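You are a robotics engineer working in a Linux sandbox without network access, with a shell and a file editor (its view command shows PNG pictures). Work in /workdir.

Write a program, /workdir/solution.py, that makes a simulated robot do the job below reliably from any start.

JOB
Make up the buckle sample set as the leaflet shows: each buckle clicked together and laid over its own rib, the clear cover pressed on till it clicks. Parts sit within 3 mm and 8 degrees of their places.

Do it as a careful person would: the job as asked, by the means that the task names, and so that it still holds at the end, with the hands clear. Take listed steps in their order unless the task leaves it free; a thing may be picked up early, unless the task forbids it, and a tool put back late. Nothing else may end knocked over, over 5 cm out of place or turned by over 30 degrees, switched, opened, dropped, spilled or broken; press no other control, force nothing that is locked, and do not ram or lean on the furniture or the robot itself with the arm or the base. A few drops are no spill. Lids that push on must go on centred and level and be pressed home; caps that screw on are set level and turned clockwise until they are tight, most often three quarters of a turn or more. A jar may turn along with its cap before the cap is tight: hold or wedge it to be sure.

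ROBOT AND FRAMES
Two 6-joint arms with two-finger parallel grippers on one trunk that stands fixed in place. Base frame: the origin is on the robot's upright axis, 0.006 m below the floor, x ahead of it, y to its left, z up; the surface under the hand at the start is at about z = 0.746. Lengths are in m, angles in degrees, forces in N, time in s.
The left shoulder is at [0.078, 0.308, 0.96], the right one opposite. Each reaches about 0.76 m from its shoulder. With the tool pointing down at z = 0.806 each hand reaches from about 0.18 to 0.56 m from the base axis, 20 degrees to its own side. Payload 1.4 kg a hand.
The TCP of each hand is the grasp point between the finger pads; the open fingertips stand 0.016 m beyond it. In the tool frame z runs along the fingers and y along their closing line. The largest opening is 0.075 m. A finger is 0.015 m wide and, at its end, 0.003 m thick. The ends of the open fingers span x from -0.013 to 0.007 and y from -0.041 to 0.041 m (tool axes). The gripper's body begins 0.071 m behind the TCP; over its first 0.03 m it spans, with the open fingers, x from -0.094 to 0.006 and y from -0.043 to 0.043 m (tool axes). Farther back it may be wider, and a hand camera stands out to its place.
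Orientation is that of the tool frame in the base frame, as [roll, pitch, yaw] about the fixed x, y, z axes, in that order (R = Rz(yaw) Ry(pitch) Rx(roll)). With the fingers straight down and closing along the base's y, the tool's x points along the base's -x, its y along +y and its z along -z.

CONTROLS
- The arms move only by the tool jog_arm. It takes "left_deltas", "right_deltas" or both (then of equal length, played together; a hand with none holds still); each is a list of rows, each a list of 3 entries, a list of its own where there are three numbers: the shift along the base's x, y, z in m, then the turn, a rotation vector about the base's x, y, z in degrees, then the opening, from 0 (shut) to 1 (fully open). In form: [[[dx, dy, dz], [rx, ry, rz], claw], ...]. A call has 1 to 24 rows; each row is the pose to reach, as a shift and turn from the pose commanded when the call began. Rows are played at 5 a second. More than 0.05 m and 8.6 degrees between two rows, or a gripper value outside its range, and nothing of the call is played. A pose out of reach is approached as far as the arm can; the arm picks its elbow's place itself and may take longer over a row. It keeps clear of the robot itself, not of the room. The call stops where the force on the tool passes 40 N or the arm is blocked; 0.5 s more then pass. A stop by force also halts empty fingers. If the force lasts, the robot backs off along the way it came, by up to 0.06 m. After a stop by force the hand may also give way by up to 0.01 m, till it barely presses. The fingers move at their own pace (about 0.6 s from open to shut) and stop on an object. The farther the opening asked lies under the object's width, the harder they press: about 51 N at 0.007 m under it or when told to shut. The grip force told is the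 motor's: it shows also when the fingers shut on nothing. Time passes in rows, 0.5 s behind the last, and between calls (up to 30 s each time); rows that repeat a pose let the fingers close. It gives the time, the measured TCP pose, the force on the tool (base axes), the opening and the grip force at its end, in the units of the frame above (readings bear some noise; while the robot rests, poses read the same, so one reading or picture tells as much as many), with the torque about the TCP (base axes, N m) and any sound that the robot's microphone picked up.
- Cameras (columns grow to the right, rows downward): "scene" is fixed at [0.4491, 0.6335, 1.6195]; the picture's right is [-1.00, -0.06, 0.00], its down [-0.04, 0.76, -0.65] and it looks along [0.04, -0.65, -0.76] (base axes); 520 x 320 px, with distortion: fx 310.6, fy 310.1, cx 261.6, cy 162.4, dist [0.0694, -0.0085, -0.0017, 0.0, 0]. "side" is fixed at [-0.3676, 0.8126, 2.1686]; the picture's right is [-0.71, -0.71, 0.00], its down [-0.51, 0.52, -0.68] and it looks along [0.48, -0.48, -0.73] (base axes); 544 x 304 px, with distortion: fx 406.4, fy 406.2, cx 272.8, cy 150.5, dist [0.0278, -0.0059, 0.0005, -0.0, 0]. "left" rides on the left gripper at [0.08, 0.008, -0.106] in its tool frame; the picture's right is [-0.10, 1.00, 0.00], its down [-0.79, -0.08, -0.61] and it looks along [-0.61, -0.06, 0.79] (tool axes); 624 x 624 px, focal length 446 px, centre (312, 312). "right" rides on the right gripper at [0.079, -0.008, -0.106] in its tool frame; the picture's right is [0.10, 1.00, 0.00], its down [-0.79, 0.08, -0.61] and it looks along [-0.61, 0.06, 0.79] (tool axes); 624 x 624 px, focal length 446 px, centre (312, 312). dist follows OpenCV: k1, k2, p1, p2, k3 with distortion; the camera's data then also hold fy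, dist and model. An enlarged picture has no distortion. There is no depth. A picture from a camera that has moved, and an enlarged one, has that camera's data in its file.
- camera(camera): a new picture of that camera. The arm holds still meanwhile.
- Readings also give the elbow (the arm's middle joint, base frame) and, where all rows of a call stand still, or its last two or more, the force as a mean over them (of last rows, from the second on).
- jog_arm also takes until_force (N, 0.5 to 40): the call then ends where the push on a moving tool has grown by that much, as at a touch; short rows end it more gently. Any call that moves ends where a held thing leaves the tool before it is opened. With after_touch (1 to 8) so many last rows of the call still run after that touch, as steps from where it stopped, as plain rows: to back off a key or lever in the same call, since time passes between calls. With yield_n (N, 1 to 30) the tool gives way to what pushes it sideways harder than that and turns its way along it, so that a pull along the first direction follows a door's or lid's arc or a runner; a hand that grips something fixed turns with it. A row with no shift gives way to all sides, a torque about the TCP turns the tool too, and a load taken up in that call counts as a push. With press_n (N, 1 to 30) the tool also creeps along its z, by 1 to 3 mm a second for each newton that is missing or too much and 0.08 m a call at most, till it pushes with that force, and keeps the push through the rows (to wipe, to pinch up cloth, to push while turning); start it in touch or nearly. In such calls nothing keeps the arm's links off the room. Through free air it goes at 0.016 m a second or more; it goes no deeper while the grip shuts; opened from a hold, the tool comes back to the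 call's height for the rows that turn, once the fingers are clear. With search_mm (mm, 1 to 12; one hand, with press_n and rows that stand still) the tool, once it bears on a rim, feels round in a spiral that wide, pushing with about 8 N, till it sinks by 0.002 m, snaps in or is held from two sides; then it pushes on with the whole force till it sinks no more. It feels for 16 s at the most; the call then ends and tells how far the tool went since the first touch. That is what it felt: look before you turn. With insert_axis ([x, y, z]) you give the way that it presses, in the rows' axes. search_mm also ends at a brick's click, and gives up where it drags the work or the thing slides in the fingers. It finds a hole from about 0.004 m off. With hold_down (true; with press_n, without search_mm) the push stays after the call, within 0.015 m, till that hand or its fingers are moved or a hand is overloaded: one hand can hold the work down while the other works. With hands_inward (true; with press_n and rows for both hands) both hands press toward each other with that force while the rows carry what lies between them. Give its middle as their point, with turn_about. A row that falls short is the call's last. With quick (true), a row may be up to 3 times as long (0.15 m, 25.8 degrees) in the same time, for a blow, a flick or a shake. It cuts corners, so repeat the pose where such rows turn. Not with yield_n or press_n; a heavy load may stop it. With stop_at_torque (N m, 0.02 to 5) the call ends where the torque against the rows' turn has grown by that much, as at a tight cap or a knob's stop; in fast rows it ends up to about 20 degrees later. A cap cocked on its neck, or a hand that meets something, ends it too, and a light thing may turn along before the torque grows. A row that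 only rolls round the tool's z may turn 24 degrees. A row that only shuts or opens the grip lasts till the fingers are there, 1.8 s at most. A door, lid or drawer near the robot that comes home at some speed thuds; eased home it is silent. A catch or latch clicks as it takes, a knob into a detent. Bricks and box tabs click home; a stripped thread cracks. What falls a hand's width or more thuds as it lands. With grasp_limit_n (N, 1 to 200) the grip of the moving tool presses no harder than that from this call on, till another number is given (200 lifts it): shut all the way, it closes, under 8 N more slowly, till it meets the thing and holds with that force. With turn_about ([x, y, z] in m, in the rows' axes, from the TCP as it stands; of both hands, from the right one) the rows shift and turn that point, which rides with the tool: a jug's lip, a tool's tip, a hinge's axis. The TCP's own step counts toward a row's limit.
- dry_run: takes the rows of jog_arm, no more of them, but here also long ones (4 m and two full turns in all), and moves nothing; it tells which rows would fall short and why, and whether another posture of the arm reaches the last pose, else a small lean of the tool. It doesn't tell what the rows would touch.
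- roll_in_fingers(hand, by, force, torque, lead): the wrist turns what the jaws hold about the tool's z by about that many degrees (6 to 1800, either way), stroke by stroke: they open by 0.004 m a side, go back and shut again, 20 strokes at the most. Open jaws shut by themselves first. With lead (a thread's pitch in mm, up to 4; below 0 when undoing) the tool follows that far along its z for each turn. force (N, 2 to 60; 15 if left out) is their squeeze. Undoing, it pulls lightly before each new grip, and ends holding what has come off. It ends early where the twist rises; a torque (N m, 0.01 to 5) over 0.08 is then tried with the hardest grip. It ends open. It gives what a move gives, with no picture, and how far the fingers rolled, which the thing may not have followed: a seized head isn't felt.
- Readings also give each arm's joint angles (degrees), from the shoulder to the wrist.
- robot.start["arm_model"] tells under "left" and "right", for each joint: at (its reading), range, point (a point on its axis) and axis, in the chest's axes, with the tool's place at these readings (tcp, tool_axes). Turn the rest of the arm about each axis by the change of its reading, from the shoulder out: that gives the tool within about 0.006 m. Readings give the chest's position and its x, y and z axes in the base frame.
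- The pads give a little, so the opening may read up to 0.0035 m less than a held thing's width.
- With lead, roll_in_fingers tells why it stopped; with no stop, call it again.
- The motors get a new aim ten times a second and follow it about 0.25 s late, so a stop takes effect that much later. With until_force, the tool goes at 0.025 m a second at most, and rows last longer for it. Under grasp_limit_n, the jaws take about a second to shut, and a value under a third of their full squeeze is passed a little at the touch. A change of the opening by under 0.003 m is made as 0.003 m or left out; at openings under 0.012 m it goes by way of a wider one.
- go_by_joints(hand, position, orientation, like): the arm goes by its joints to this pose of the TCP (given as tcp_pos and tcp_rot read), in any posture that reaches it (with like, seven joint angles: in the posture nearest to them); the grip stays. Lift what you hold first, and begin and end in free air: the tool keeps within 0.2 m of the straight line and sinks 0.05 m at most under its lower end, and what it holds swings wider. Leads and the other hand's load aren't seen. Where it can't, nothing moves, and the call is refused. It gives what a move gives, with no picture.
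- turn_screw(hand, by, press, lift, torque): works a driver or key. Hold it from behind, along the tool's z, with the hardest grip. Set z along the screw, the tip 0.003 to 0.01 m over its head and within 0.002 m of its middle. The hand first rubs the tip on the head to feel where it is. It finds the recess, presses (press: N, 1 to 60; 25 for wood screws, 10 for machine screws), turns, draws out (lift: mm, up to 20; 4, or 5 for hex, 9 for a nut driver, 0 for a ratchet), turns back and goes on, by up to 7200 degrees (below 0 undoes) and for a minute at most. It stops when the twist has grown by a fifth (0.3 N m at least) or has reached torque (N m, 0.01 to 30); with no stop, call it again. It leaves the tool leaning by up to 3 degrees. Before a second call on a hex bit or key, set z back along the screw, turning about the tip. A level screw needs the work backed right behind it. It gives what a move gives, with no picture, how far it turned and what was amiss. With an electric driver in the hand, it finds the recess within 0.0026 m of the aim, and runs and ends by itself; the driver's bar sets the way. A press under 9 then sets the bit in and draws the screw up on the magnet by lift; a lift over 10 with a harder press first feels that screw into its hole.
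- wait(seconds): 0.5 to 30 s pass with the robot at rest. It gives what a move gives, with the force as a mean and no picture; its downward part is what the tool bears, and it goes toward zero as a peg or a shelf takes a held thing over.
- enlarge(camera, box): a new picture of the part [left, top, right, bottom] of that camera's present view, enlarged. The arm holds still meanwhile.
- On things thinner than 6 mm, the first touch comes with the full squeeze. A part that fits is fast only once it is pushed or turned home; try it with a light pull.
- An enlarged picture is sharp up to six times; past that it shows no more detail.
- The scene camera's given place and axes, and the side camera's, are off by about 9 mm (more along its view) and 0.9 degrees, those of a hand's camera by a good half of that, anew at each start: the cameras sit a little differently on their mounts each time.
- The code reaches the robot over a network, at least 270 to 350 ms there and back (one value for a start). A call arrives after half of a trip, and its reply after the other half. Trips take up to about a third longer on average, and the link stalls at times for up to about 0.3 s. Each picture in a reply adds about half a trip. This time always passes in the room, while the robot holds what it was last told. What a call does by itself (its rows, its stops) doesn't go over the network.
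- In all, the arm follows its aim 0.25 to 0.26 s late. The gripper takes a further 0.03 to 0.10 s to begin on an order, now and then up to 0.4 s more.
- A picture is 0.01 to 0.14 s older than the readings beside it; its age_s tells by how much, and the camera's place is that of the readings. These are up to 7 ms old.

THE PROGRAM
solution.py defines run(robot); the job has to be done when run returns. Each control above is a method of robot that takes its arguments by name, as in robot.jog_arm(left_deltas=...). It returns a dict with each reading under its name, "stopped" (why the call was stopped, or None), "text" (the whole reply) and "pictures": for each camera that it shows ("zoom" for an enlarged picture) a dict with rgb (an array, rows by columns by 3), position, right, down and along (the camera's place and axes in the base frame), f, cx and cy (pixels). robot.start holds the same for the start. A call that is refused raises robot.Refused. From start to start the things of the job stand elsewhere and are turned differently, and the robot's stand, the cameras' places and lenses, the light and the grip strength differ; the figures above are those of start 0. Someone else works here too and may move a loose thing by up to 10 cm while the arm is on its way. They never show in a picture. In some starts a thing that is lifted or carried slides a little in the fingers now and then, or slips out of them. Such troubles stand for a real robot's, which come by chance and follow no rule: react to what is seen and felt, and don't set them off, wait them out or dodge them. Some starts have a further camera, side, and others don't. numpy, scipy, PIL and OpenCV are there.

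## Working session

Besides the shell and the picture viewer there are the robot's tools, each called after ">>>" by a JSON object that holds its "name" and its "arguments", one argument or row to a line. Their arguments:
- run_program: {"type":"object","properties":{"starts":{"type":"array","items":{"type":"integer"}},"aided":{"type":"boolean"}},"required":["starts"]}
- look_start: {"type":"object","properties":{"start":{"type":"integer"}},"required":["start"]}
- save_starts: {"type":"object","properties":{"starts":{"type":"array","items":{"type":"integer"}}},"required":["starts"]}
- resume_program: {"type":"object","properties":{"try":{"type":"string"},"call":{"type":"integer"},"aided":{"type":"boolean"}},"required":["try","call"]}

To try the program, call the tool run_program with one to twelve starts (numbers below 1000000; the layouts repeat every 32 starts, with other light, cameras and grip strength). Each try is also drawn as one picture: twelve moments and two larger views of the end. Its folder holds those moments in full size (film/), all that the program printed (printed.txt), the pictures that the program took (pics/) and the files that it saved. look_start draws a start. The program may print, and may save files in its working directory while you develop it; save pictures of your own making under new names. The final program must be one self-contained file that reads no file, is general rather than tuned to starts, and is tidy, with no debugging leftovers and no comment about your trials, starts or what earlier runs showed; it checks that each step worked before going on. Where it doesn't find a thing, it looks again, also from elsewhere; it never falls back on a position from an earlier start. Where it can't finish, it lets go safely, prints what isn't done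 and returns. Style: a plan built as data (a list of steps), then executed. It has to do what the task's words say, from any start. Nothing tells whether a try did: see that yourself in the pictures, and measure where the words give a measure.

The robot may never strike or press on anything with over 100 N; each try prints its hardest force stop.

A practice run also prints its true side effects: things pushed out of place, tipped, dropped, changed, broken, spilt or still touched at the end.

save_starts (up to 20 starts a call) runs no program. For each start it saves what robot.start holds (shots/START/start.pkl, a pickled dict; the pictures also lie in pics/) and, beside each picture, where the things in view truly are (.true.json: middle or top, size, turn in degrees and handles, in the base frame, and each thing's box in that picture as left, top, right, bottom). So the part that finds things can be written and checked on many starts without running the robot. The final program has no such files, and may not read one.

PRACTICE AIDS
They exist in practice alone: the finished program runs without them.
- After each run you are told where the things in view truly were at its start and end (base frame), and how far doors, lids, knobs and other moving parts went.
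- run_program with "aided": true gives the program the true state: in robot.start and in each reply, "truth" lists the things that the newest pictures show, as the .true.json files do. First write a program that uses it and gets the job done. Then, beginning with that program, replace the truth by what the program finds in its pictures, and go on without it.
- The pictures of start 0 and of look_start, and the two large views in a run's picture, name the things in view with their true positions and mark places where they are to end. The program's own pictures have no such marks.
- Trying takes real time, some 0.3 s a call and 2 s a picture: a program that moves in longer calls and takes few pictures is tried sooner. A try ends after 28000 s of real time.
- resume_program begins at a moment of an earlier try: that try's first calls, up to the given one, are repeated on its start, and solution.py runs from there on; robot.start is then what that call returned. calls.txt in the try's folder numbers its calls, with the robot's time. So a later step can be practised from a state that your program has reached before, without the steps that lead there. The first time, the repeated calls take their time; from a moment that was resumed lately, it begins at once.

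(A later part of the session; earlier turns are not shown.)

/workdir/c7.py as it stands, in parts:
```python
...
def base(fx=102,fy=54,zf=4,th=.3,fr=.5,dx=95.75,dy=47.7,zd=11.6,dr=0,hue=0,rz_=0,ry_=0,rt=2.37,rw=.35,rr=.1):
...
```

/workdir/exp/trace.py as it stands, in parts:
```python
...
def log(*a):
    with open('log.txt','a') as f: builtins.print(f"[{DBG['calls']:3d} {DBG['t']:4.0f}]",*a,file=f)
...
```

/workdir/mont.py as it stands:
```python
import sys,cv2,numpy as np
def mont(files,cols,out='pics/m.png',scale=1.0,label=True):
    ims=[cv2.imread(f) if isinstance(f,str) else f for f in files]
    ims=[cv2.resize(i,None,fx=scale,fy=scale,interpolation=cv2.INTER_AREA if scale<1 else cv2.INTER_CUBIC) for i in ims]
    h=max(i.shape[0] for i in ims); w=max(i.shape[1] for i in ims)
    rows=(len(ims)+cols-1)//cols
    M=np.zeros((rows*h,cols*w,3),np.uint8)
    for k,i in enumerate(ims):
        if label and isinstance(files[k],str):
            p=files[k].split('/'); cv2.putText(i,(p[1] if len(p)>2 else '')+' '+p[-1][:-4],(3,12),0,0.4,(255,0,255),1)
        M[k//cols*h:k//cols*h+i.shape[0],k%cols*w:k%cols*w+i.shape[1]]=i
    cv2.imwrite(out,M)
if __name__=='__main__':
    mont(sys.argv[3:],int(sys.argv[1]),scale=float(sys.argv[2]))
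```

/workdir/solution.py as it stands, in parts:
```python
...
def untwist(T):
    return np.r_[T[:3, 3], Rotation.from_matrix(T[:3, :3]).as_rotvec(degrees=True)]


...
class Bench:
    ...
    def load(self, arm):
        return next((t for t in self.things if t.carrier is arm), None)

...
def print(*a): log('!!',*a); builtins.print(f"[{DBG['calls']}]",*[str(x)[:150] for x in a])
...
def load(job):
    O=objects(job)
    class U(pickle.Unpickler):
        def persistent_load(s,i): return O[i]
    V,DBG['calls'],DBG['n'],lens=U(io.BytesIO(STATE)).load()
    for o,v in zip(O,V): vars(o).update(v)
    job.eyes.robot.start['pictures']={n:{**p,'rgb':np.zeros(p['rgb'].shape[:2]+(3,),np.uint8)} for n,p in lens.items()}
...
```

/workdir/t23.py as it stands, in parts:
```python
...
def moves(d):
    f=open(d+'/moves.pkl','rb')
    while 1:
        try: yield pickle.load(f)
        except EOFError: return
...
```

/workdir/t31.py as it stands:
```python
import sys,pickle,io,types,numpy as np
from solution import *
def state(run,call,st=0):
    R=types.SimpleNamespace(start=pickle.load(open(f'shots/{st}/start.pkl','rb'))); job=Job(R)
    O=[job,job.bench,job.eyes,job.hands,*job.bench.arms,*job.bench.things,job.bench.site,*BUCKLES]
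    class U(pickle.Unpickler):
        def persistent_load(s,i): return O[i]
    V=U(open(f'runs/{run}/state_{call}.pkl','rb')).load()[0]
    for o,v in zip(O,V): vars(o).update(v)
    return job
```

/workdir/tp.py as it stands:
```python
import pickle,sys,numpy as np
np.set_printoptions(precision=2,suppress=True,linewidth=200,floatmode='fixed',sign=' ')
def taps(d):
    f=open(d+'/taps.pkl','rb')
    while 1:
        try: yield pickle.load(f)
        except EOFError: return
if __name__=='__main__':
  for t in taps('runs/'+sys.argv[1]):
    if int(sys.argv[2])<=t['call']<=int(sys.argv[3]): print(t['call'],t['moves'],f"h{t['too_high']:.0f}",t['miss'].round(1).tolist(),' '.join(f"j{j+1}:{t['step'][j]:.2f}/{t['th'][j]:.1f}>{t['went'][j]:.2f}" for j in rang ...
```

```bash
cd /workdir; cat > lg.sh <<'E'
#!/bin/bash
# lg.sh RUN FROM TO [grep]
awk -F'[][ ]+' -v a=$2 -v b=$3 '$2>=a && $2<=b' /workdir/runs/$1/log.txt | grep -E "${4:-.}" | sed 's/  */ /g' | cut -c1-${W:-170}
E
chmod +x lg.sh; ./lg.sh 040_start55 60 285 'STEP|!!|choose'; ./lg.sh 040_start55 60 285 'watch' | sed 's/.*B//' | awk 'NR%4==0' ; ./lg.sh 040_start55 285 380 'STEP|!!|choose|locate|take'
```

```text
[ 61 139] STEP lay the red housing over its rib cpu 22
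[ 61 139] choose red housing ('right', 'yaw', 90, 'x', 0, 'tilt', 26, 58.0, array([ 485., -17., -130.]))
[ 75 174] choose red housing ('right', 'yaw', 90, 'x', 0, 'tilt', 6, 58.0, None)
[106 236] STEP lay the green housing over its rib cpu 25
[106 236] choose green housing ('right', 'yaw', 90, 'x', 0, 'tilt', 0, 65.0, None)
[123 271] STEP lay the black housing over its rib cpu 27
[123 271] choose black housing ('left', 'yaw', 90, 'x', 0, 'tilt', 16, 73.0, None)
[144 322] STEP line up the red tongue cpu 29
[144 322] choose red tongue ('right', 'yaw', 90, 'x', 0, 'tilt', 0, 58.0, None)
[166 375] STEP push the red tongue in cpu 32
[175 399] STEP push the red tongue in cpu 34
[183 419] STEP push the red tongue in cpu 35
[191 439] STEP push the red tongue in cpu 37
[199 459] STEP click the red buckle shut cpu 39
[206 476] STEP line up the green tongue cpu 40
[206 476] choose green tongue ('right', 'yaw', 90, 'x', 0, 'tilt', 30, 65.0, array([ 440., -179., -164.]))
[220 512] choose green tongue ('right', 'yaw', 90, 'x', 0, 'tilt', 0, 65.0, None)
[241 557] STEP push the green tongue in cpu 45
[249 580] STEP click the green buckle shut cpu 47
[256 597] STEP line up the black tongue cpu 48
[256 597] choose black tongue ('right', 'yaw', 90, 'x', 0, 'tilt', 0, 73.0, array([ 349., -206., -164.]))
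[269 636] choose black tongue ('right', 'yaw', 90, 'x', 0, 'tilt', 0, 73.0, array([ 349., -206., -164.]))
[280 664] choose black tongue ('right', 'yaw', 90, 'x', 0, 'tilt', 0, 73.0, array([ 349., -206., -164.]))
 [ 364.2 1.9 2.3 -130. 0.5]
 [ 361.3 0.8 1. -130.3 0.1]
 [ 351.1 3. -0.5 -130.8 0.2]
 [ 354.7 2.9 3.1 -130.9 0.9]
 [ 385.6 -75.3 1.5 -164.5 0.6]
[286 678] take width 48.2 49
[291 692] choose black tongue ('right', 'yaw', 90, 'x', 0, 'tilt', 0, 73.0, array([ 349., -206., -164.]))
[293 697] locate r v089 black tongue:0.98/253 [ 347.9 -209.6 -2.3 -164. 0.1]
[298 712] take width 14.0 49
[298 712] !! line up the black tongue: the fingers missed the black tongue
[298 712] STEP let go safely cpu 60
[300 716] STEP line up the black tongue cpu 60
[300 716] choose black tongue ('right', 'yaw', 90, 'x', 0, 'tilt', 0, 73.0, array([ 349., -206., -164.]))
[306 721] locate r v094 black housing:0.36/49 black tongue:0.69/89 seat[-62.74 60.87 6.27 -33.1 -17.67 172.98]
[306 721] take width 74.9 49
[306 721] choose black tongue ('right', 'yaw', 270, 'x', 0, 'tilt', 0, 73.0, array([ 349., 34., -164.]))
[314 760] locate r v101 black housing:0.30/135 black tongue:0.08/117 seat[-62.74 60.87 6.27 -33.1 -17.67 172.98]
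[314 760] take width 74.9 49
[314 760] !! line up the black tongue: the black tongue is not where it was
[314 760] STEP let go safely cpu 131
[316 804] STEP find the parts cpu 131
[327 811] STEP line up the black tongue cpu 147
[327 811] choose black tongue ('right', 'yaw', 90, 'x', 0, 'tilt', 0, 61.0, array([ 349., -206., -164.]))
[329 842] locate r v111 black tongue:0.97/191 [ 376.3 -200.5 2.5 -164.3 0.4]
[329 842] take width 74.9 49
[329 842] choose black tongue ('right', 'yaw', 90, 'x', 0, 'tilt', 0, 73.0, array([ 379., -206., -164.]))
[331 853] locate r v112 black tongue:0.99/250 [ 375.5 -200.7 -1.8 -164.2 0.2]
[336 864] take width 48.2 49
[341 878] choose black tongue ('right', 'yaw', 90, 'x', 0, 'tilt', 0, 73.0, array([ 379., -206., -164.]))
[343 883] locate r v114 black tongue:0.98/251 [ 378.5 -209.8 -2.6 -163. 0.2]
[351 904] take width 48.6 49
[356 918] choose black tongue ('right', 'yaw', 90, 'x', 0, 'tilt', 0, 73.0, array([ 379., -206., -164.]))
[358 924] locate r v116 black tongue:0.99/254 [ 382.6 -208.8 -2.2 -164.2 0.2]
[362 933] take width 48.2 49
[367 946] choose black tongue ('right', 'yaw', 90, 'x', 0, 'tilt', 0, 73.0, array([ 379., -206., -164.]))
[369 952] locate r v118 black tongue:0.98/251 [ 380.3 -210. -2.4 -163.1 0.2]
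[373 960] take width 48.2 49
[378 974] choose black tongue ('right', 'yaw', 90, 'x', 0, 'tilt', 0, 73.0, array([ 379., -206., -164.]))
[380 980] locate r v120 black tongue:1.00/255 [ 379.6 -209.7 -2.2 -163.7 0.2]
```

```bash
cd /workdir && ./lg.sh 040_start58 64 333 'STEP|!!|choose|locate|take|land|drag'; ./lg.sh 040_start38 255 300 'STEP|!!|choose|locate|take|land|drag'
```

```text
[ 64 115] STEP draw the base near cpu 33
[ 64 115] choose base ('left', 'yaw', 0, 'x', -9, 'tilt', 0, 28.7, None)
[ 66 145] locate l v045 base:0.98/395 [523.7 114.8 -0.3 41.4 0.2]
[ 68 152] land [0.9 0.21 0.47] [ 0.37 0.28 -0.14] F [ 0.7 -0.3 0.2]
[ 70 154] take width 4.4 4.7
[ 78 177] locate l v047 base:0.79/340 [ 366.2 -1.1 2.7 -140.4 0.1]
[ 78 177] STEP lay the red housing over its rib cpu 36
[ 78 177] choose red housing ('left', 'yaw', 90, 'x', 0, 'tilt', 0, 58.0, None)
[ 82 192] locate l v048 red housing:0.91/124 [387.6 322.8 -0.3 -5.5 0.2]
[ 86 204] land [-1.87 1.48 -2.15] [-0.1 0.27 0. ] F [ 1.7 -0.3 -0.6]
[ 88 206] take width 33.3 34
[135 315] !! lay the red housing over its rib: the left hand does not come to its place
[135 315] STEP let go safely cpu 39
[141 330] STEP lay the red housing over its rib cpu 39
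[141 330] choose red housing ('left', 'yaw', 90, 'x', 0, 'tilt', 0, 58.0, None)
[143 333] locate l v058 red housing:0.89/133 [ 473.2 121.8 0.2 -140. 0.1]
[146 342] land [ 0.44 3.71 -1.79] [-0.28 0.53 -0.14] F [-0.4 -0.4 -0.1]
[148 344] take width 33.0 34
[181 413] locate l v068 base:0.95/202 red housing:1.00/102 seat[-0.76 -0. 0.01 0. -0. -0.91]
[181 413] STEP lay the green housing over its rib cpu 42
[181 413] choose green housing ('left', 'yaw', 90, 'x', 0, 'tilt', 0, 65.0, None)
[184 421] locate l v069 green housing:1.00/111 [518.5 340.3 -1.1 -57. 0.8]
[184 421] take width 75.1 41
[184 421] choose green housing ('left', 'yaw', 180, 'x', 0, 'tilt', 0, 68.0, array([ 426., 167., -139.]))
[187 430] locate l v070 green housing:0.89/196 [518.4 340.2 -1.4 -57.1 0.2]
[190 439] land [-1.74 0.46 -0.57] [-0.19 0.18 0.21] F [ 0. -1. 0.1]
[192 441] take width 42.8 44
[198 460] choose green housing ('left', 'yaw', 90, 'x', 0, 'tilt', 0, 65.0, None)
[200 465] locate l v072 green housing:0.85/136 [ 441.8 150.3 0.3 -139. 0.2]
[203 474] land [-2.05 1.88 -1.8 ] [ 0.55 0.65 -0.21] F [-0.7 0.7 -0.2]
[205 476] take width 40.1 41
[219 511] !! lay the green housing over its rib: the left hand does not come to its place
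[219 511] STEP let go safely cpu 43
[225 528] STEP lay the green housing over its rib cpu 43
[225 528] choose green housing ('left', 'yaw', 90, 'x', 0, 'tilt', 0, 65.0, None)
[227 531] locate l v075 green housing:0.83/132 [ 293.5 87.9 1.9 -138.8 0.3]
[229 538] land [-0.66 1.97 -1.14] [ 0.25 0.11 -0.25] F [-1.5 0.6 -0.8]
[231 540] take width 40.1 41
[292 673] locate l v087 base:0.94/255 green housing:0.96/108 seat[ 0.14 -0.21 0. 0. -0. 0.1 ]
[292 673] STEP lay the black housing over its rib cpu 48
[292 673] choose black housing ('left', 'yaw', 0, 'x', 0, 'tilt', 0, 73.0, array([ 274., 108., -138.]))
[295 681] locate l v088 black housing:0.97/178 [256.2 429.7 1.7 -66.9 1.7]
[301 702] land [15.84 6.48 9.69] [2.21 1.1 0.6 ] F [ 2.5 -2.6 16. ]
[302 704] take width 0.0 49
[302 704] !! lay the black housing over its rib: the fingers missed the black housing
[302 704] STEP let go safely cpu 48
[304 708] STEP lay the black housing over its rib cpu 48
[304 708] choose black housing ('left', 'yaw', 0, 'x', 0, 'tilt', 0, 73.0, array([ 274., 108., -138.]))
[306 711] locate l v089 black housing:0.86/130 [242.9 428.1 0.9 -69.5 1.6]
[310 726] land [-2.21 0.23 -0.38] [4.25 0.74 0.47] F [-0.1 -2.3 7. ]
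[310 726] take width 74.8 49
[310 726] !! lay the black housing over its rib: stopped in row 13 (left hand): the force on the tool passed its limit at 40 N (the readings are from after the stop); the
[310 726] STEP let go safely cpu 50
[312 730] STEP lay the black housing over its rib cpu 50
[312 730] choose black housing ('left', 'yaw', 0, 'x', 0, 'tilt', 0, 73.0, array([ 274., 108., -138.]))
[316 736] locate l v090 black housing:0.86/203 [229.3 424.2 2.7 -71.2 4.3]
[316 736] take width 75.1 49
[316 736] choose black housing ('left', 'yaw', 0, 'x', 0, 'tilt', 0, 61.0, array([ 274., 108., -138.]))
[318 740] locate l v091 black housing:0.85/202 [229.5 423.5 1.7 -70.1 0.3]
[324 762] land [16.7 7.83 10.24] [3.1 2.53 0.13] F [ 3.8 -3.9 19.1]
[325 764] take width 0.0 49
[325 764] !! lay the black housing over its rib: the fingers missed the black housing
[325 764] STEP let go safely cpu 52
[327 768] STEP lay the black housing over its rib cpu 52
[327 768] choose black housing ('left', 'yaw', 0, 'x', 0, 'tilt', 0, 61.0, array([ 274., 108., -138.]))
[329 771] locate l v092 black housing:0.86/213 [218.1 426.1 2.6 -71.7 4. ]
[329 771] take width 75.1 49
[329 771] choose black housing None
[329 771] drag False [218.1 426.1 2.6 -71.7 4. ]
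[329 771] !! lay the black housing over its rib: there is no way to take the black housing
[329 771] STEP let go safely cpu 53
[331 778] STEP take the hands away cpu 53
[333 784] !! Not done: lay the black housing over its rib; line up the red tongue; push the red tongue in; click the red buckle shut; line up the green tongue; push the g
[256 630] locate r v083 black tongue:0.92/315 [ 601.7 -388.8 -4.2 -37.2 0.5]
[256 630] drag True [ 601.7 -388.8 -4.2 -37.2 0.5]
[256 630] choose black tongue ('right', 'yaw', 270, 'x', 0, 'tilt', 0, 73.0, array([ 377., -147., -138.]))
[258 636] locate r v084 black tongue:0.92/270 [ 601.8 -384.7 -0.8 -37.2 0.3]
[261 644] land [-0.5 0.04 -2.24] [ 0.06 0.12 -0.11] F [-0.8 -0.3 0.5]
[263 646] take width 48.2 49
[270 673] choose black tongue ('right', 'yaw', 90, 'x', 0, 'tilt', 0, 73.0, None)
[273 683] locate r v086 black tongue:1.00/267 [ 381.4 -151.5 -3.7 -138.5 0.4]
[275 690] land [-2.71 1.01 -0.99] [ 0.35 0.06 -0.23] F [ 0.7 -1.3 3.8]
[277 692] take width 48.2 49
[287 714] locate r v091 base:0.98/241 black tongue:1.00/201 seat[-2.05 12. 0.1 0.51 0.01 -3.55]
[287 714] STEP push the black tongue in cpu 66
[290 722] locate r v092 base:0.99/304 black housing:1.00/137 black tongue:0.77/265 seat[-1.8 11.23 0.1 0.5 0.01 -3.34]
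[292 737] land [-3.27 -0.78 -1.31] [-0.32 0.48 -0.15] F [ 0. -1.2 0.3]
[295 743] locate r v093 base:0.97/455 black housing:0.90/114 black tongue:0.94/148 seat[ 0.07 35.46 0.31 0.5 -0. -0.19]
[295 743] STEP click the black buckle shut cpu 74
[297 746] locate r v094 base:0.94/462 black housing:0.99/109 black tongue:0.93/148 seat[-0.01 35.52 0.31 0.5 -0. -0.18]
[299 753] land [-0.19 0.95 3.44] [ 0.2 -0.45 -0.45] F [-0.7 -1.3 2.3]
```

```bash
cd /workdir && W=200 ./lg.sh 040_start55 153 206; python3 mont.py 3 0.6 runs/040_start55/v06[0-5].jpg
```

```text
[155 352] watch v057 base:1.00/202 red tongue:0.95/100 seat[-5.24 -1.68 18.31 -0.25 1.24 0.07] B [ 355.6 4.5 2.6 -131. 1. ]
[158 359] watch v058 base:0.99/186 red tongue:0.94/90 seat[-8.61 -0.22 18.53 0.12 1.99 0.11] B [ 355.3 4.2 2.7 -131. 0.8]
[160 363] watch v059 base:0.99/145 red tongue:0.96/112 seat[-0.24 -0.34 -0.48 0.17 -0.77 0.16] B [ 353.9 3.5 2.7 -130.9 0.8]
[162 367] watch v060 base:0.95/175 red tongue:0.94/88 seat[-0.54 11.96 -0.24 0.33 -0.82 -1.36] B [ 354.7 2.9 3.1 -130.9 0.9]
[166 375] locate r v061 base:0.98/236 red tongue:1.00/142 seat[-0.11 11.18 0.09 0.5 0.01 -1.61]
[166 375] STEP push the red tongue in cpu 32
[169 383] locate r v062 base:0.99/167 red housing:1.00/112 red tongue:0.93/202 seat[ 0.01 9.34 0.07 0.5 0. -1.82]
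[172 393] land [-1.92 -1.23 -7.65] [ 0.34 0.42 -0. ] F [-1.2 -2.7 0.3]
[175 399] locate r v063 base:0.97/169 red housing:1.00/88 red tongue:0.95/183 seat[-0.71 12.55 0.11 0.5 0. -0.53]
[175 399] STEP push the red tongue in cpu 34
[177 403] locate r v064 base:0.99/184 red housing:1.00/110 red tongue:0.95/182 seat[-0.63 12.7 0.1 0.5 -0. -0.46]
[180 413] land [-2.02 -0.74 -2.64] [-0.41 0.53 0.18] F [1.2 0.4 0.3]
[183 419] locate r v065 base:0.93/175 red housing:1.00/92 red tongue:0.96/184 seat[-0.34 12.71 0.11 0.5 -0. 0.56]
[183 419] STEP push the red tongue in cpu 35
[185 423] locate r v066 base:1.00/184 red housing:1.00/110 red tongue:0.95/182 seat[-0.34 12.79 0.1 0.5 -0. 0.59]
[188 433] land [-2.14 -0.85 -2.7 ] [-0.22 0.61 0.14] F [-2.3 -2.2 -0.8]
[191 439] locate r v067 base:0.90/174 red housing:1.00/90 red tongue:0.96/185 seat[-0.23 12.63 0.1 0.5 -0.01 1. ]
[191 439] STEP push the red tongue in cpu 37
[193 443] locate r v068 base:1.00/192 red housing:1.00/110 red tongue:0.97/182 seat[-0.2 12.65 0.1 0.5 -0.01 0.89]
[196 453] land [-1.53 1.06 1.08] [-0.39 0.16 0.16] F [-1.1 -1.4 0.7]
[199 459] locate r v069 base:0.87/183 red housing:0.99/91 red tongue:0.99/118 seat[ 0.22 26.17 0.22 0.5 -0. 0.14]
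[199 459] STEP click the red buckle shut cpu 39
[201 463] locate r v070 base:1.00/207 red housing:1.00/91 red tongue:0.99/117 seat[ 0.2 26.22 0.23 0.5 -0. 0.1 ]
[203 469] land [-0.45 0.13 4.14] [ 0.17 -0.03 -0.35] F [-2.5 -1.3 0.6]
[204 471] < jog_arm ['heard: snap']
[204 471] grip 45.7
[206 476] STEP line up the green tongue cpu 40
[206 476] choose green tongue ('right', 'yaw', 90, 'x', 0, 'tilt', 30, 65.0, array([ 440., -179., -164.]))
```

```bash
cd /workdir && python3 mont.py 3 0.6 runs/040_start55/v06[2-5].jpg runs/040_start55/v06[8-9].jpg; python3 - <<'P'
import pickle,numpy as np
np.set_printoptions(precision=2,suppress=True,linewidth=200)
f=open('runs/040_start55/moves.pkl','rb'); M=[]
while 1:
    try: M.append(pickle.load(f))
    except EOFError: break
import solution as S
for n in (166,175,183,191,199):
    from t31 import state
    j=state('040_start55',n); print(n,[round(a.shortfall,2) for a in j.bench.arms],S.untwist(j.bench.base.pose),j.bench.z)
print(j.bench.arms[1].bias)
P
grep -E 'biases' runs/040_start55/log.txt | tail -1; ./lg.sh 040_start55 0 300 'land' | cut -c1-60
```

```text
166 [np.float64(0.48), np.float64(0.63)] [ 355.76    4.    733.66    1.04    0.52 -130.89] 730.8906015353225
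175 [np.float64(0.48), np.float64(0.17)] [ 365.92  -15.31  733.38    0.19    0.26 -140.79] 730.8906015353225
183 [np.float64(0.48), np.float64(0.16)] [ 375.1   -36.61  732.73    0.3     0.44 -149.75] 730.8906015353225
191 [np.float64(0.48), np.float64(0.14)] [ 380.86  -60.82  732.51    0.31    0.33 -159.04] 730.8906015353225
199 [np.float64(0.48), np.float64(0.42)] [ 384.32  -73.58  732.24    0.36    0.31 -164.22] 730.8906015353225
[ 0.16 -0.41  1.2  -1.08  1.04 -5.23]
[ 28   80]   biases {'left': array([ 0.95,  0.97,  0.62,  2.78,  1.61, -6.68]), 'right': array([ 0.16, -0.41,  1.2 , -1.08,  1.04, -5.23])} [ 339.44 -129.64  730.89   -0.     -0.   -104.05] misfit 2.0 [np.float64(0.98), np.float64(0.99)]
[ 53 123] land [-2.04 0.64 -0.7 ] [0.1 0.33 0.06] F [0. 0. 0
[ 68 157] land [-0.83 0.89 -0.91] [ 0.98 -0.05 -0.39] F [-4.
[ 82 190] land [-0.48 0.13 1.33] [ 0.6 -0.94 -0.32] F [-4.8 
[111 249] land [-1.2 -0.57 -0.2 ] [ 0.25 0.01 -0.14] F [-0.6
[129 291] land [0.64 0.75 1.38] [-0.2 -0.11 -0.05] F [-0.6 -
[150 340] land [-3.13 0.71 -0.43] [-0.21 0.63 0.14] F [-0.6 
[172 393] land [-1.92 -1.23 -7.65] [ 0.34 0.42 -0. ] F [-1.2
[180 413] land [-2.02 -0.74 -2.64] [-0.41 0.53 0.18] F [1.2 
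[188 433] land [-2.14 -0.85 -2.7 ] [-0.22 0.61 0.14] F [-2.3
[196 453] land [-1.53 1.06 1.08] [-0.39 0.16 0.16] F [-1.1 -
[203 469] land [-0.45 0.13 4.14] [ 0.17 -0.03 -0.35] F [-2.5
[212 492] land [-0.48 0.66 -0.84] [ 1.16 -0.48 -0.49] F [-0.
[225 524] land [-0.76 -1.1 -0.31] [ 0.38 -0.35 0.12] F [ 0.8
[246 573] land [-2.24 0.63 0.78] [-0.35 -0.01 0.3 ] F [-0.3 
[253 590] land [-0.84 2.13 4.2 ] [ 0.17 -0.34 -0.3 ] F [-1.5
[261 613] land [-1. 1.31 0.4 ] [-0.03 0.32 -0.29] F [-0.8 0.
[273 649] land [-3.16 0.25 -1.02] [ 0.75 -0.25 -0.11] F [-0.
[284 676] land [-0.69 1.1 0.37] [ 0.4 -0.15 -0.22] F [ 0.5 -
[297 710] land [-0.69 0.46 1.4 ] [ 2.17 -0.03 -0.44] F [-0.1
```

View /workdir/pics/m.png

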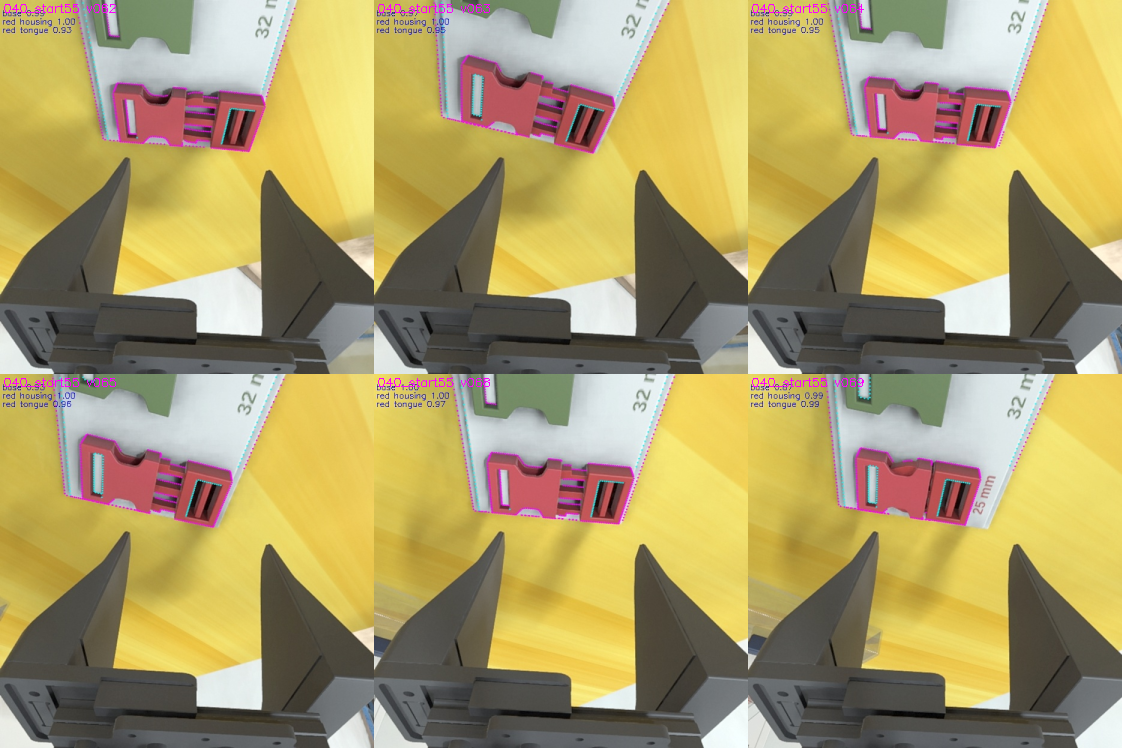

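```bash
cd /workdir && ls runs/040_start58/film | tr '\n' ' '; python3 mont.py 2 0.8 runs/040_start58/v088.jpg runs/040_start58/v092.jpg; grep -n -E '^ *(30[0-2]|31[0]) ' runs/040_start58/calls.txt | cut -c1-150; sed -n 60,161p src/a_geom.py
```

```text
00_0s.png 01_38s.png 02_68s.png 03_110s.png 04_133s.png 05_200s.png 06_250s.png 07_352s.png 08_436s.png 09_600s.png 10_702s.png 11_785s.png 300:300 698.5 s jog_arm
301:301 702.1 s jog_arm
302:302 704.0 s jog_arm
310:310 726.0 s jog_arm
    return pose(Rotation.from_rotvec(x[3:], degrees=True).as_matrix(), x[:3])


def untwist(T):
    return np.r_[T[:3, 3], Rotation.from_matrix(T[:3, :3]).as_rotvec(degrees=True)]


def offset(A, B):
    """Shift and turn of pose B from pose A, in A's axes."""
    return untwist(inv(A) @ B)


def yaw_of(T):
    return np.degrees(np.arctan2(T[1, 0], T[0, 0]))


def level(T):
    return shift(*T[:3, 3]) @ rz(yaw_of(T))


def slope_of(T):
    return np.degrees(np.arccos(min(T[2, 2], 1)))


def footing(T):
    """The pose made level, unless it clearly slopes."""
    return level(T) if slope_of(T) < 5 else T


def eased(count):
    """Shares of a way that begin and end slowly."""
    s = np.linspace(0, 1, int(np.ceil(1.5 * max(count, 1))) + 1)[1:]
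    return s * s * (3 - 2 * s)


def wrap(angle, period=360):
    return (angle + period / 2) % period - period / 2


def unit(v):
    return v / np.maximum(norm(v, axis=-1, keepdims=True), 1e-9)


# ---------------------------------------------------------------- kinematics

SIDE = {"left": 1, "right": -1}
UPPER_ARM, FOREARM, WRIST = 264.0, np.hypot(245, 60), 74.0
STRAIGHT = np.degrees(np.arctan2(60, 245))          # elbow angle of the stretched arm
WRIST_TO_TCP = np.array([44.0, 0.0, 166.3])
JOINT_MIN = np.array([-120, -60, STRAIGHT + 17, -88, -88, -118])
JOINT_MAX = np.array([120, 118, 160, 88, 88, 118])
DOWN = ry(180)                                      # fingers down, camera toward the robot
TIP = 16.0                                          # fingertips beyond the TCP


def shoulder(hand):
    return np.array([60.0, 300.0 * SIDE[hand], 960.0])


def heading(hand, spot):
    """The level pose at a spot whose x points away from the shoulder."""
    return shift(*spot) @ rz(np.degrees(np.arctan2(*(spot - shoulder(hand))[1::-1])))


def chain(hand, q):
    """Frames at the shoulder, elbow, forearm's end, wrist and TCP."""
    A = shift(*shoulder(hand)) @ rz(q[0]) @ shift(20) @ ry(q[1])
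    B = A @ shift(z=UPPER_ARM) @ ry(q[2] - STRAIGHT)
    C = B @ shift(z=FOREARM) @ ry(q[3] + STRAIGHT - 90)
    D = C @ shift(WRIST) @ rz(q[4]) @ rx(q[5]) @ ry(90)
    return A, B, C, D, D @ shift(*WRIST_TO_TCP)


def forward(hand, q):
    return chain(hand, q)[-1]


def jacobian(hand, q, point=np.eye(4)):
    """Shift and turn, per degree of each joint, of a pose that rides with the tool."""
    here = forward(hand, q) @ point
    return np.array([offset(here, forward(hand, q + d) @ point) for d in 0.1 * np.eye(6)]).T / 0.1


def inverse(hand, T):
    """Joint angles for a TCP pose; beyond the arm's length, those that come nearest."""
    w = apply(T, -WRIST_TO_TCP) - shoulder(hand)
    azimuth = np.arctan2(w[1], w[0])
    M = rz(-np.degrees(azimuth)) @ T @ ry(-90)
    pitch = np.arctan2(-M[2, 0], M[0, 0])
    r, z = np.hypot(w[0], w[1]) - 20 - WRIST * np.cos(pitch), w[2] + WRIST * np.sin(pitch)
    cosine = (r * r + z * z - UPPER_ARM ** 2 - FOREARM ** 2) / (2 * UPPER_ARM * FOREARM)
    bend = max(np.arccos(np.clip(cosine, -1, 1)), np.radians(JOINT_MIN[2] - STRAIGHT))
    lean = np.arctan2(r, z) - np.arctan2(FOREARM * np.sin(bend), UPPER_ARM + FOREARM * cosine)
    q = np.degrees([azimuth, lean, bend, pitch - lean - bend,
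                    np.arcsin(np.clip(M[1, 0], -1, 1)), np.arctan2(-M[1, 2], M[1, 1])])
    return q + [0, 0, STRAIGHT, 90 - STRAIGHT, 0, 0]


def leeway(hand, T):
    """Least distance of any joint from its limit at this pose; not above zero out of reach."""
    q = inverse(hand, T)
    return min((q - JOINT_MIN).min(), (JOINT_MAX - q).min())
```

View /workdir/pics/m.png

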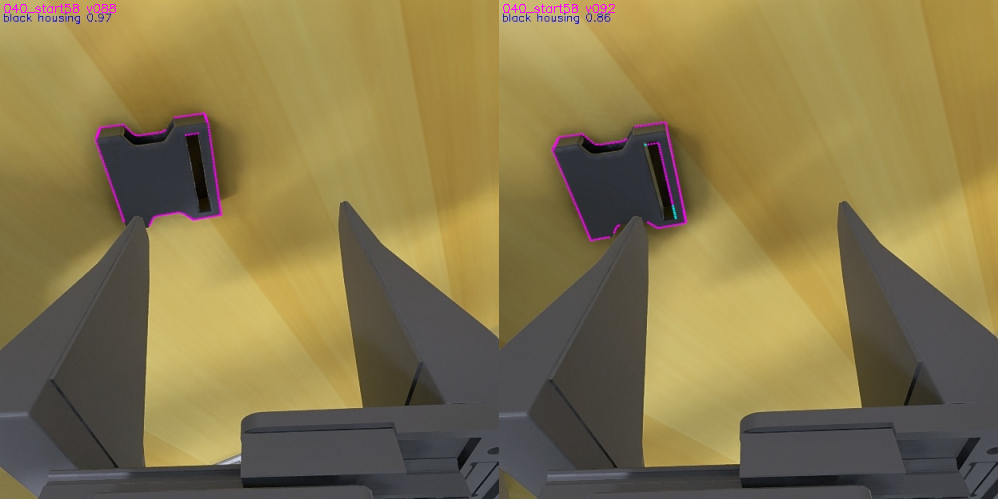

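View /workdir/runs/040_start58/film.png

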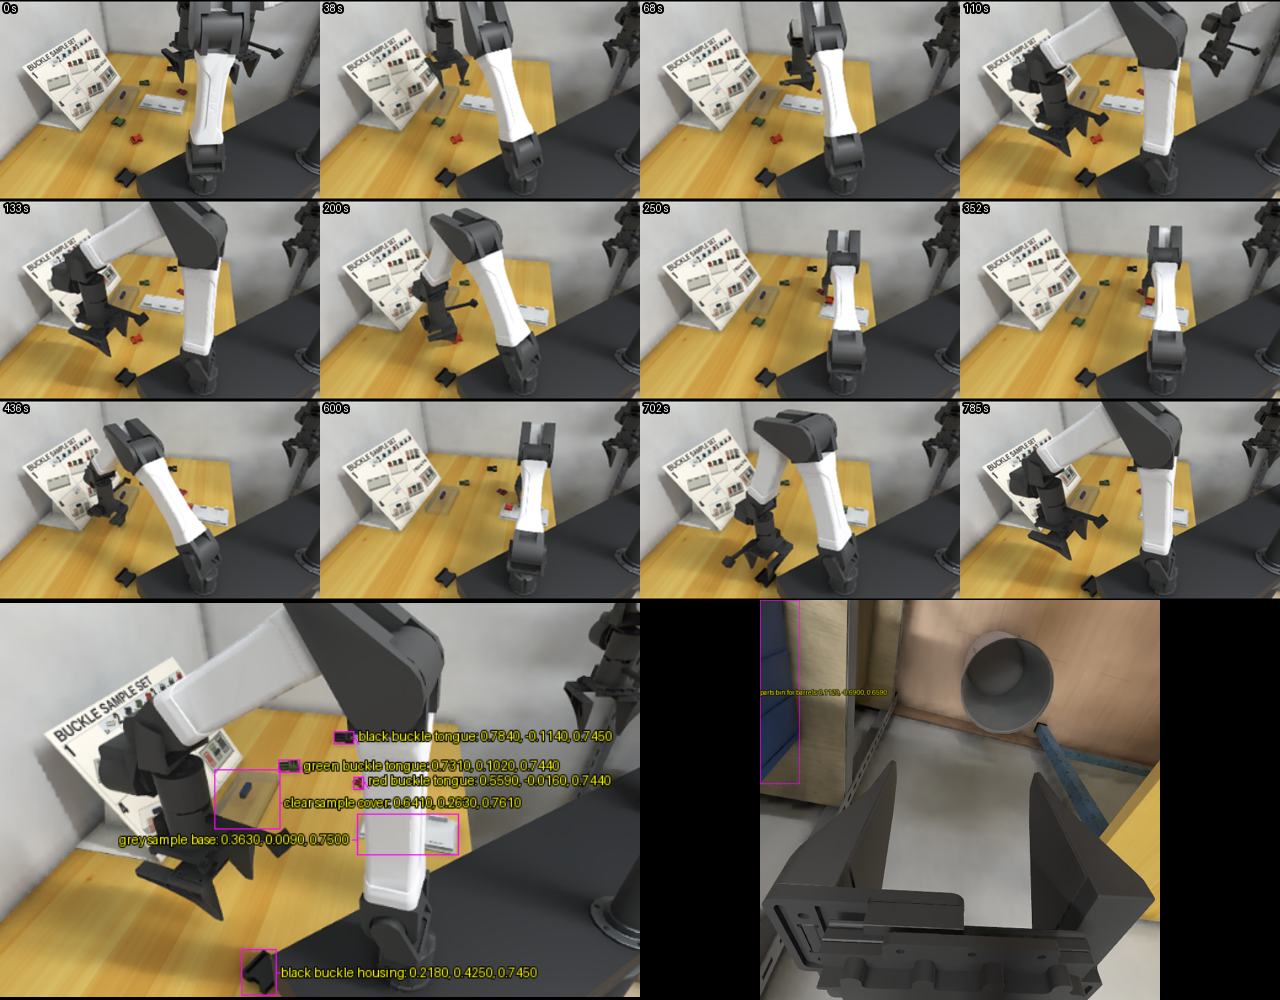

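```bash
cd /workdir && python3 tp.py 040_start58 231 292 | cut -c1-150 | head -40; ./lg.sh 040_start58 231 292 watch | cut -c1-140; ./lg.sh 040_start56 60 78 'choose|land|take'
```

```text
234 0 h6 [1.8, -0.3, -0.0, 0.2, 0.2, -0.6] j1:0.00/2.5>0.11 j4:0.09/1.9>0.18 j5:-0.68/2.3>-0.59 j6:0.37/1.4>0.30
235 1 h6 [1.0, 0.4, -0.0, 0.3, 0.8, -0.4] j1:-0.43/2.5>-0.02 j5:0.64/2.7>0.59
236 2 h6 [2.8, 0.5, -0.0, 0.3, 0.2, -0.4] j1:-0.39/2.5>-0.08
237 3 h6 [2.3, 0.4, -0.0, 0.3, 0.2, -0.3] j5:-0.70/2.3>-0.61
238 4 h6 [0.2, 0.5, 0.0, 0.3, 0.8, -0.3] j1:0.00/2.5>0.12 j4:-0.10/2.1>-0.12
239 5 h6 [0.9, -0.0, -0.0, 0.2, 0.9, -0.4] j1:-0.44/2.5>-0.14 j5:0.74/2.7>0.59
240 6 h6 [1.7, 0.1, -0.0, 0.2, 0.3, -0.2] j1:0.00/2.5>0.11 j5:-0.52/2.3>-0.60
241 7 h6 [0.6, 0.1, -0.0, 0.2, 0.9, -0.3] j5:0.00/2.2>-0.10 j6:-0.29/1.9>-0.20
242 8 h6 [0.6, 0.0, -0.0, 0.2, 1.0, -0.6] j1:-0.52/2.5>-0.27 j5:1.00/2.7>0.61
243 9 h6 [0.6, 0.1, -0.0, 0.2, 0.4, -0.4] j1:0.00/2.5>0.17 j5:-0.17/2.2>-0.21
244 10 h6 [1.2, 0.2, -0.0, 0.2, 0.6, -0.5] j1:0.00/2.5>0.15 j5:-0.35/2.2>-0.48
245 11 h6 [0.7, 0.0, -0.0, 0.2, 1.1, -0.7] j1:-0.57/2.5>-0.22 j5:1.08/2.7>0.59
247 0 h4 [0.7, -0.7, 0.0, -0.8, 0.2, -0.3] j1:0.00/2.5>0.17 j4:0.15/1.8>0.18 j5:-0.19/2.0>-0.21
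248 1 h5 [1.2, 0.1, -0.0, -0.6, 0.5, -0.5] j1:0.00/2.5>0.14 j5:-0.35/2.0>-0.29
249 2 h5 [1.3, 0.1, -0.0, -0.7, 0.7, -0.6] j1:-0.54/2.5>-0.04 j5:0.82/2.7>0.49
250 3 h5 [2.5, 0.3, -0.0, -0.6, 0.3, -0.6] j1:-0.35/2.5>-0.15
251 4 h4 [1.5, -0.1, -0.0, -0.7, 0.2, -0.4] j1:0.00/2.5>0.17 j5:-0.44/2.1>-0.41
252 5 h4 [1.4, -0.0, -0.0, -0.7, 0.7, -0.6] j1:-0.52/2.5>-0.05 j5:0.74/2.9>0.52
253 6 h5 [2.7, 0.3, -0.0, -0.6, 0.1, -0.6] j5:-0.83/2.1>-0.62
254 7 h5 [1.0, 0.1, -0.0, -0.7, 0.8, -0.6] j1:-0.50/2.5>-0.11 j5:0.84/2.9>0.50
255 8 h5 [1.8, 0.1, -0.0, -0.6, 0.3, -0.5] j4:0.00/2.1>0.12 j5:-0.55/2.1>-0.51
256 9 h5 [-0.0, 0.5, -0.0, -0.5, 0.8, -0.5] j3:0.00/1.6>-0.13 j4:-0.10/2.1>-0.03
259 1 h3 [0.9, 1.8, 0.0, 0.2, 0.4, -0.3] j4:-0.32/2.2>-0.19 j5:-0.30/2.1>-0.31
260 2 h2 [0.6, 0.5, -0.0, -0.1, 0.6, -0.4] j5:-0.32/2.1>-0.19 j6:0.34/1.5>0.30
261 3 h2 [0.6, 0.3, -0.0, -0.2, 0.8, -0.1] j1:0.00/2.5>0.11 j6:-0.33/2.0>-0.30
262 4 h2 [1.0, 0.3, -0.0, -0.2, 0.8, -0.5] j1:-0.49/2.5>-0.19 j5:0.79/3.0>0.50
263 5 h2 [1.3, 0.2, -0.0, -0.2, 0.3, -0.3] j1:0.00/2.5>0.10 j5:-0.39/2.2>-0.40
264 6 h2 [0.7, 0.3, -0.0, -0.2, 0.7, -0.4] j1:0.00/2.5>0.16 j4:0.00/2.3>-0.13 j5:-0.22/2.2>-0.21
265 7 h2 [1.3, -0.0, -0.0, -0.3, 0.9, -0.6] j1:-0.57/2.5>-0.14 j4:0.00/2.3>0.11 j5:0.89/3.0>0.49
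266 8 h2 [1.8, 0.3, -0.0, -0.2, 0.4, -0.5] j5:-0.55/2.2>-0.49
267 9 h2 [0.6, -0.0, -0.0, -0.3, 0.9, -0.5] j1:-0.47/2.5>-0.17 j5:0.89/3.0>0.51
268 10 h2 [0.9, 0.1, -0.0, -0.2, 0.4, -0.3] j1:0.00/2.5>0.17 j5:-0.28/2.3>-0.41
269 11 h2 [0.9, -0.0, -0.0, -0.2, 0.8, -0.5] j1:-0.47/2.5>-0.22 j5:0.80/3.0>0.49
271 0 h2 [1.2, -0.1, -0.0, -0.7, 0.3, -0.2] j5:-0.34/2.2>-0.20
272 1 h2 [0.6, -0.1, -0.0, -0.7, 0.5, -0.2] j5:-0.16/2.3>-0.19
279 1 h4 [-0.2, 1.7, 0.0, 0.3, 0.5, -0.4] j1:0.00/2.5>0.11 j4:-0.33/2.3>-0.27
281 0 h3 [0.5, -0.5, -0.0, -0.1, 0.6, -0.6] j4:0.12/1.8>0.47 j5:-0.28/2.3>-0.29 j6:0.38/1.5>0.50
282 1 h4 [0.2, 1.5, 0.0, 0.3, 1.0, -0.1] j4:-0.29/2.4>-0.39 j6:-0.20/2.0>-0.20
283 2 h3 [0.6, -0.2, -0.0, -0.1, 0.9, -0.4] j1:-0.43/2.5>-0.08 j4:0.00/2.3>-0.20 j5:0.78/3.0>0.51
284 3 h3 [1.8, -0.8, -0.0, -0.2, 0.4, -0.3] j4:0.18/1.5>0.13 j5:-0.50/2.3>-0.51
[233 546] watch v077 base:0.96/185 green housing:1.00/123 seat[-2.28 6.26 23.52 1.6 -0.04 0.54] B [ 363.3 1.8 2.2 -139. 0.2]
[246 575] watch v078 base:0.95/185 green housing:0.96/120 seat[-1.16 6.14 22.39 2.39 -0.1 0.31] B [ 363.9 2.1 2.5 -138.9 0.2]
[257 600] watch v079 base:0.97/187 green housing:1.00/119 seat[-0.66 6.53 22.4 3.14 -0.57 0.38] B [ 363.5 2.3 2.5 -138.8 0.2]
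[270 629] watch v080 base:0.96/185 green housing:1.00/122 seat[-1.53 4.4 19.81 1.98 -0.19 0.2 ] B [ 363.3 2. 2.6 -138.8 0.2]
[273 634] watch v081 base:0.96/185 green housing:1.00/119 seat[-0.01 4.55 19.65 2.3 -0.61 0.18] B [ 363.7 2.3 2.7 -138.8 0.2]
[275 638] watch v082 base:0.99/149 green housing:0.99/99 seat[ 0.43 -0.54 8.97 0.68 -0.64 0.07] B [ 362.6 3.1 2.2 -138.8 0.3]
[277 642] watch v083 base:0.96/183 green housing:1.00/119 seat[-0.18 4.03 17.78 2.26 -0.67 0.09] B [ 363.4 2.1 2.6 -138.8 0.2]
[280 647] watch v084 base:0.97/186 green housing:1.00/121 seat[-0.79 6.23 20.07 1.58 -0.48 0.56] B [ 362.7 2.7 2.8 -138.9 0.2]
[286 661] watch v085 base:0.96/187 green housing:1.00/119 seat[-0.32 5.35 20.26 1.54 -0.96 0.34] B [ 363.3 2.4 2.7 -138.8 0.2]
[288 666] watch v086 base:0.99/138 green housing:1.00/97 seat[ 0.32 -0.45 1.34 -1.23 -1.15 -0.19] B [ 360.2 5.5 2.8 -138.3 0.3]
[ 60 155] land [-0.72 1.05 -0.58] [-0.01 -0.19 0.16] F [ 1.5 0.8 -0.5]
[ 62 156] take width 4.6 4.7
[ 69 175] choose red housing ('left', 'yaw', 90, 'x', 0, 'tilt', 0, 58.0, None)
[ 75 195] land [1.48 1.28 1.09] [ 0.57 0.22 -0.58] F [-0.6 -0.8 -0.1]
[ 76 197] take width 0.0 34
[ 78 201] choose red housing ('left', 'yaw', 90, 'x', 0, 'tilt', 0, 58.0, None)
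```

```bash
cd /workdir && python3 - <<'P'
import pickle,numpy as np,glob
np.set_printoptions(precision=2,suppress=True,linewidth=200,sign=' ',floatmode='fixed')
def load(p):
    f=open(p,'rb'); M=[]
    while 1:
        try: M.append(pickle.load(f))
        except EOFError: return M
M=load('runs/040_start58/moves.pkl')
for i,(h,fn,q0,path,q,ra,F,Tq) in enumerate(M):
    if h=='left' and fn=='travel': print(i,fn,round(q0[0]),round(q[0]),'read-aim',ra,'err',q-path[-1])
from t31 import state
for r in sorted(glob.glob('runs/039_*')+glob.glob('runs/040_*')):
    n=max(int(s.split('_')[-1][:-4]) for s in glob.glob(r+'/state_*')); j=state(r[5:],n)
    print(r[5:],len(load(r+'/taps.pkl')),*[a.threshold[:,[0,2,3,4,5]].T.round(1).tolist() for a in j.bench.arms])
P
```

```text
0 travel -28 -27 read-aim [-0.39  0.46  0.74 -0.65 -0.38 -0.37] err [ 0.01  0.06  0.64 -0.05  0.12  0.18]
1 travel -27 35 read-aim [-0.21  0.79 -0.00 -0.60 -0.11 -0.25] err [ 0.19  0.39 -0.10  0.00  0.39  0.30]
4 travel 35 -1 read-aim [-0.32  0.38  0.49 -0.46 -0.74 -0.26] err [ 0.08 -0.02  0.39  0.14 -0.24  0.29]
5 travel -1 -24 read-aim [-0.22  0.20  0.04 -0.67 -0.65 -0.38] err [ 0.18 -0.20 -0.06 -0.07 -0.15  0.17]
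6 travel -24 -35 read-aim [-0.28 -0.27  0.85 -0.81 -0.89 -0.53] err [ 0.12 -0.67  0.75 -0.21 -0.39  0.02]
7 travel -35 -6 read-aim [-0.33  0.02 -0.23 -0.43 -0.04 -0.55] err [ 0.07 -0.38 -0.33  0.17  0.46 -0.00]
8 travel -6 -18 read-aim [-0.23 -0.18  1.07 -0.72 -0.70 -0.77] err [ 0.17 -0.58  0.97 -0.12 -0.20 -0.22]
9 travel -18 35 read-aim [-0.29 -0.67  0.30 -0.45 -0.03 -0.27] err [ 0.11 -1.07  0.20  0.15  0.47  0.28]
15 travel 34 -16 read-aim [-0.18  0.12  0.42 -0.30 -0.93 -0.58] err [ 0.22 -0.28  0.32  0.30 -0.43 -0.03]
18 travel -16 -49 read-aim [-0.22  0.60  0.16 -0.61 -0.89 -0.20] err [ 0.18  0.20  0.06 -0.01 -0.39  0.35]
21 travel -49 13 read-aim [-0.30 -0.00 -0.08 -0.75  0.26 -0.47] err [ 0.10 -0.40 -0.18 -0.15  0.76  0.08]
24 travel 13 -37 read-aim [-0.12  0.42  0.10 -0.36 -1.14 -0.11] err [ 0.28  0.02 -0.00  0.24 -0.64  0.44]
30 travel -37 -26 read-aim [ 0.04  0.66 -0.80  0.08 -0.82  0.05] err [ 0.44  0.26 -0.90  0.68 -0.32  0.60]
33 travel -26 -26 read-aim [-0.32  0.53 -0.40 -0.19 -0.12 -0.25] err [ 0.08  0.13 -0.50  0.41  0.38  0.30]
37 travel -26 -37 read-aim [-0.36  0.14 -0.53 -0.39 -0.44 -0.61] err [ 0.04 -0.26 -0.63  0.21  0.06 -0.06]
43 travel -37 10 read-aim [-0.21 -0.09  0.08 -0.53 -0.43 -0.66] err [ 0.19 -0.49 -0.02  0.07  0.07 -0.11]
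44 travel 10 10 read-aim [-0.30  0.45 -0.39 -0.40 -0.54 -0.86] err [ 0.10  0.05 -0.49  0.20 -0.04 -0.31]
47 travel 10 -16 read-aim [-0.21  0.56 -0.36 -0.25 -0.80 -0.26] err [ 0.19  0.16 -0.46  0.35 -0.30  0.29]
50 travel -16 -24 read-aim [-0.11  0.41 -0.39 -0.16 -0.74 -0.36] err [ 0.29  0.01 -0.49  0.44 -0.24  0.19]
54 travel -24 -44 read-aim [-0.17  0.34 -0.53 -0.08 -0.84 -0.59] err [ 0.23 -0.06 -0.63  0.52 -0.34 -0.04]
55 travel -44 -43 read-aim [-0.28  0.53  0.02 -0.53 -0.67 -0.22] err [ 0.12  0.13 -0.08  0.07 -0.17  0.33]
58 travel -43 -43 read-aim [-0.14 -0.16  0.20 -0.42 -0.72 -0.44] err [ 0.26 -0.56  0.10  0.18 -0.22  0.11]
61 travel -43 -44 read-aim [-0.13  0.13 -0.16 -0.56 -0.65 -0.78] err [ 0.27 -0.27 -0.26  0.04 -0.15 -0.23]
68 travel -44 22 read-aim [ 0.11 -0.72  0.21 -0.85 -0.23 -0.10] err [ 0.51 -1.12  0.11 -0.25  0.27  0.45]
75 travel 23 23 read-aim [-0.38 -0.68 -0.07 -0.40  0.07 -0.54] err [ 0.02 -1.08 -0.17  0.20  0.57  0.01]
79 travel 24 23 read-aim [-0.14  0.90  0.08 -0.33 -0.41 -0.59] err [ 0.26  0.50 -0.02  0.27  0.09 -0.04]
80 travel 23 24 read-aim [-0.67 -0.84 -0.18 -0.26  0.16 -0.57] err [-0.27 -1.24 -0.28  0.34  0.66 -0.02]
81 travel 24 24 read-aim [-0.41 -0.90  0.14 -0.58  0.07 -0.45] err [-0.01 -1.30  0.04  0.02  0.57  0.10]
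88 travel 23 24 read-aim [-0.60 -0.66 -0.21 -0.12  0.18 -0.51] err [-0.20 -1.06 -0.31  0.48  0.68  0.04]
90 travel 24 35 read-aim [-0.16  0.84  0.57 -0.51 -0.15 -0.48] err [ 0.24  0.44  0.47  0.09  0.35  0.07]
039_start38 52 [[1.8, 1.2], [2.1, 1.6], [1.8, 2.2], [2.2, 2.2], [2.4, 1.5]] [[1.6, 1.1], [2.4, 1.6], [2.6, 1.8], [1.7, 1.9], [2.2, 1.7]]
039_start39 17 [[1.2, 1.2], [1.6, 1.6], [2.1, 2.3], [1.9, 1.5], [1.8, 1.8]] [[1.2, 1.2], [1.6, 1.6], [2.2, 2.0], [1.5, 1.7], [1.7, 1.8]]
039_start44 32 [[1.2, 1.2], [1.6, 2.0], [1.8, 2.4], [1.9, 1.8], [1.7, 1.8]] [[1.2, 1.2], [1.6, 1.6], [2.1, 2.3], [2.2, 1.9], [2.6, 1.7]]
039_start48 27 [[1.5, 1.2], [1.6, 1.6], [2.3, 2.0], [2.1, 2.0], [1.7, 1.9]] [[1.3, 1.2], [1.9, 1.6], [1.8, 1.7], [2.5, 1.5], [1.8, 1.9]]
039_start49 17 [[1.5, 1.2], [1.6, 1.6], [1.9, 2.2], [1.8, 1.5], [1.7, 1.6]] [[1.2, 1.2], [1.6, 1.6], [2.3, 1.9], [1.4, 1.8], [1.9, 1.5]]
039_start50 31 [[1.9, 1.2], [1.6, 1.6], [2.0, 2.0], [1.9, 1.8], [1.5, 1.5]] [[1.6, 0.9], [1.6, 1.6], [1.7, 1.7], [2.2, 1.5], [1.8, 1.8]]
039_start51 25 [[1.2, 1.2], [1.9, 1.6], [2.1, 2.2], [1.8, 1.5], [1.8, 1.7]] [[1.5, 1.2], [1.6, 1.9], [2.0, 1.8], [2.0, 1.8], [1.8, 1.8]]Traceback (most recent call last):
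  File "<stdin>", line 14, in <module>
  File "<stdin>", line 4, in load
FileNotFoundError: [Errno 2] No such file or directory: 'runs/039_start58/taps.pkl'
```

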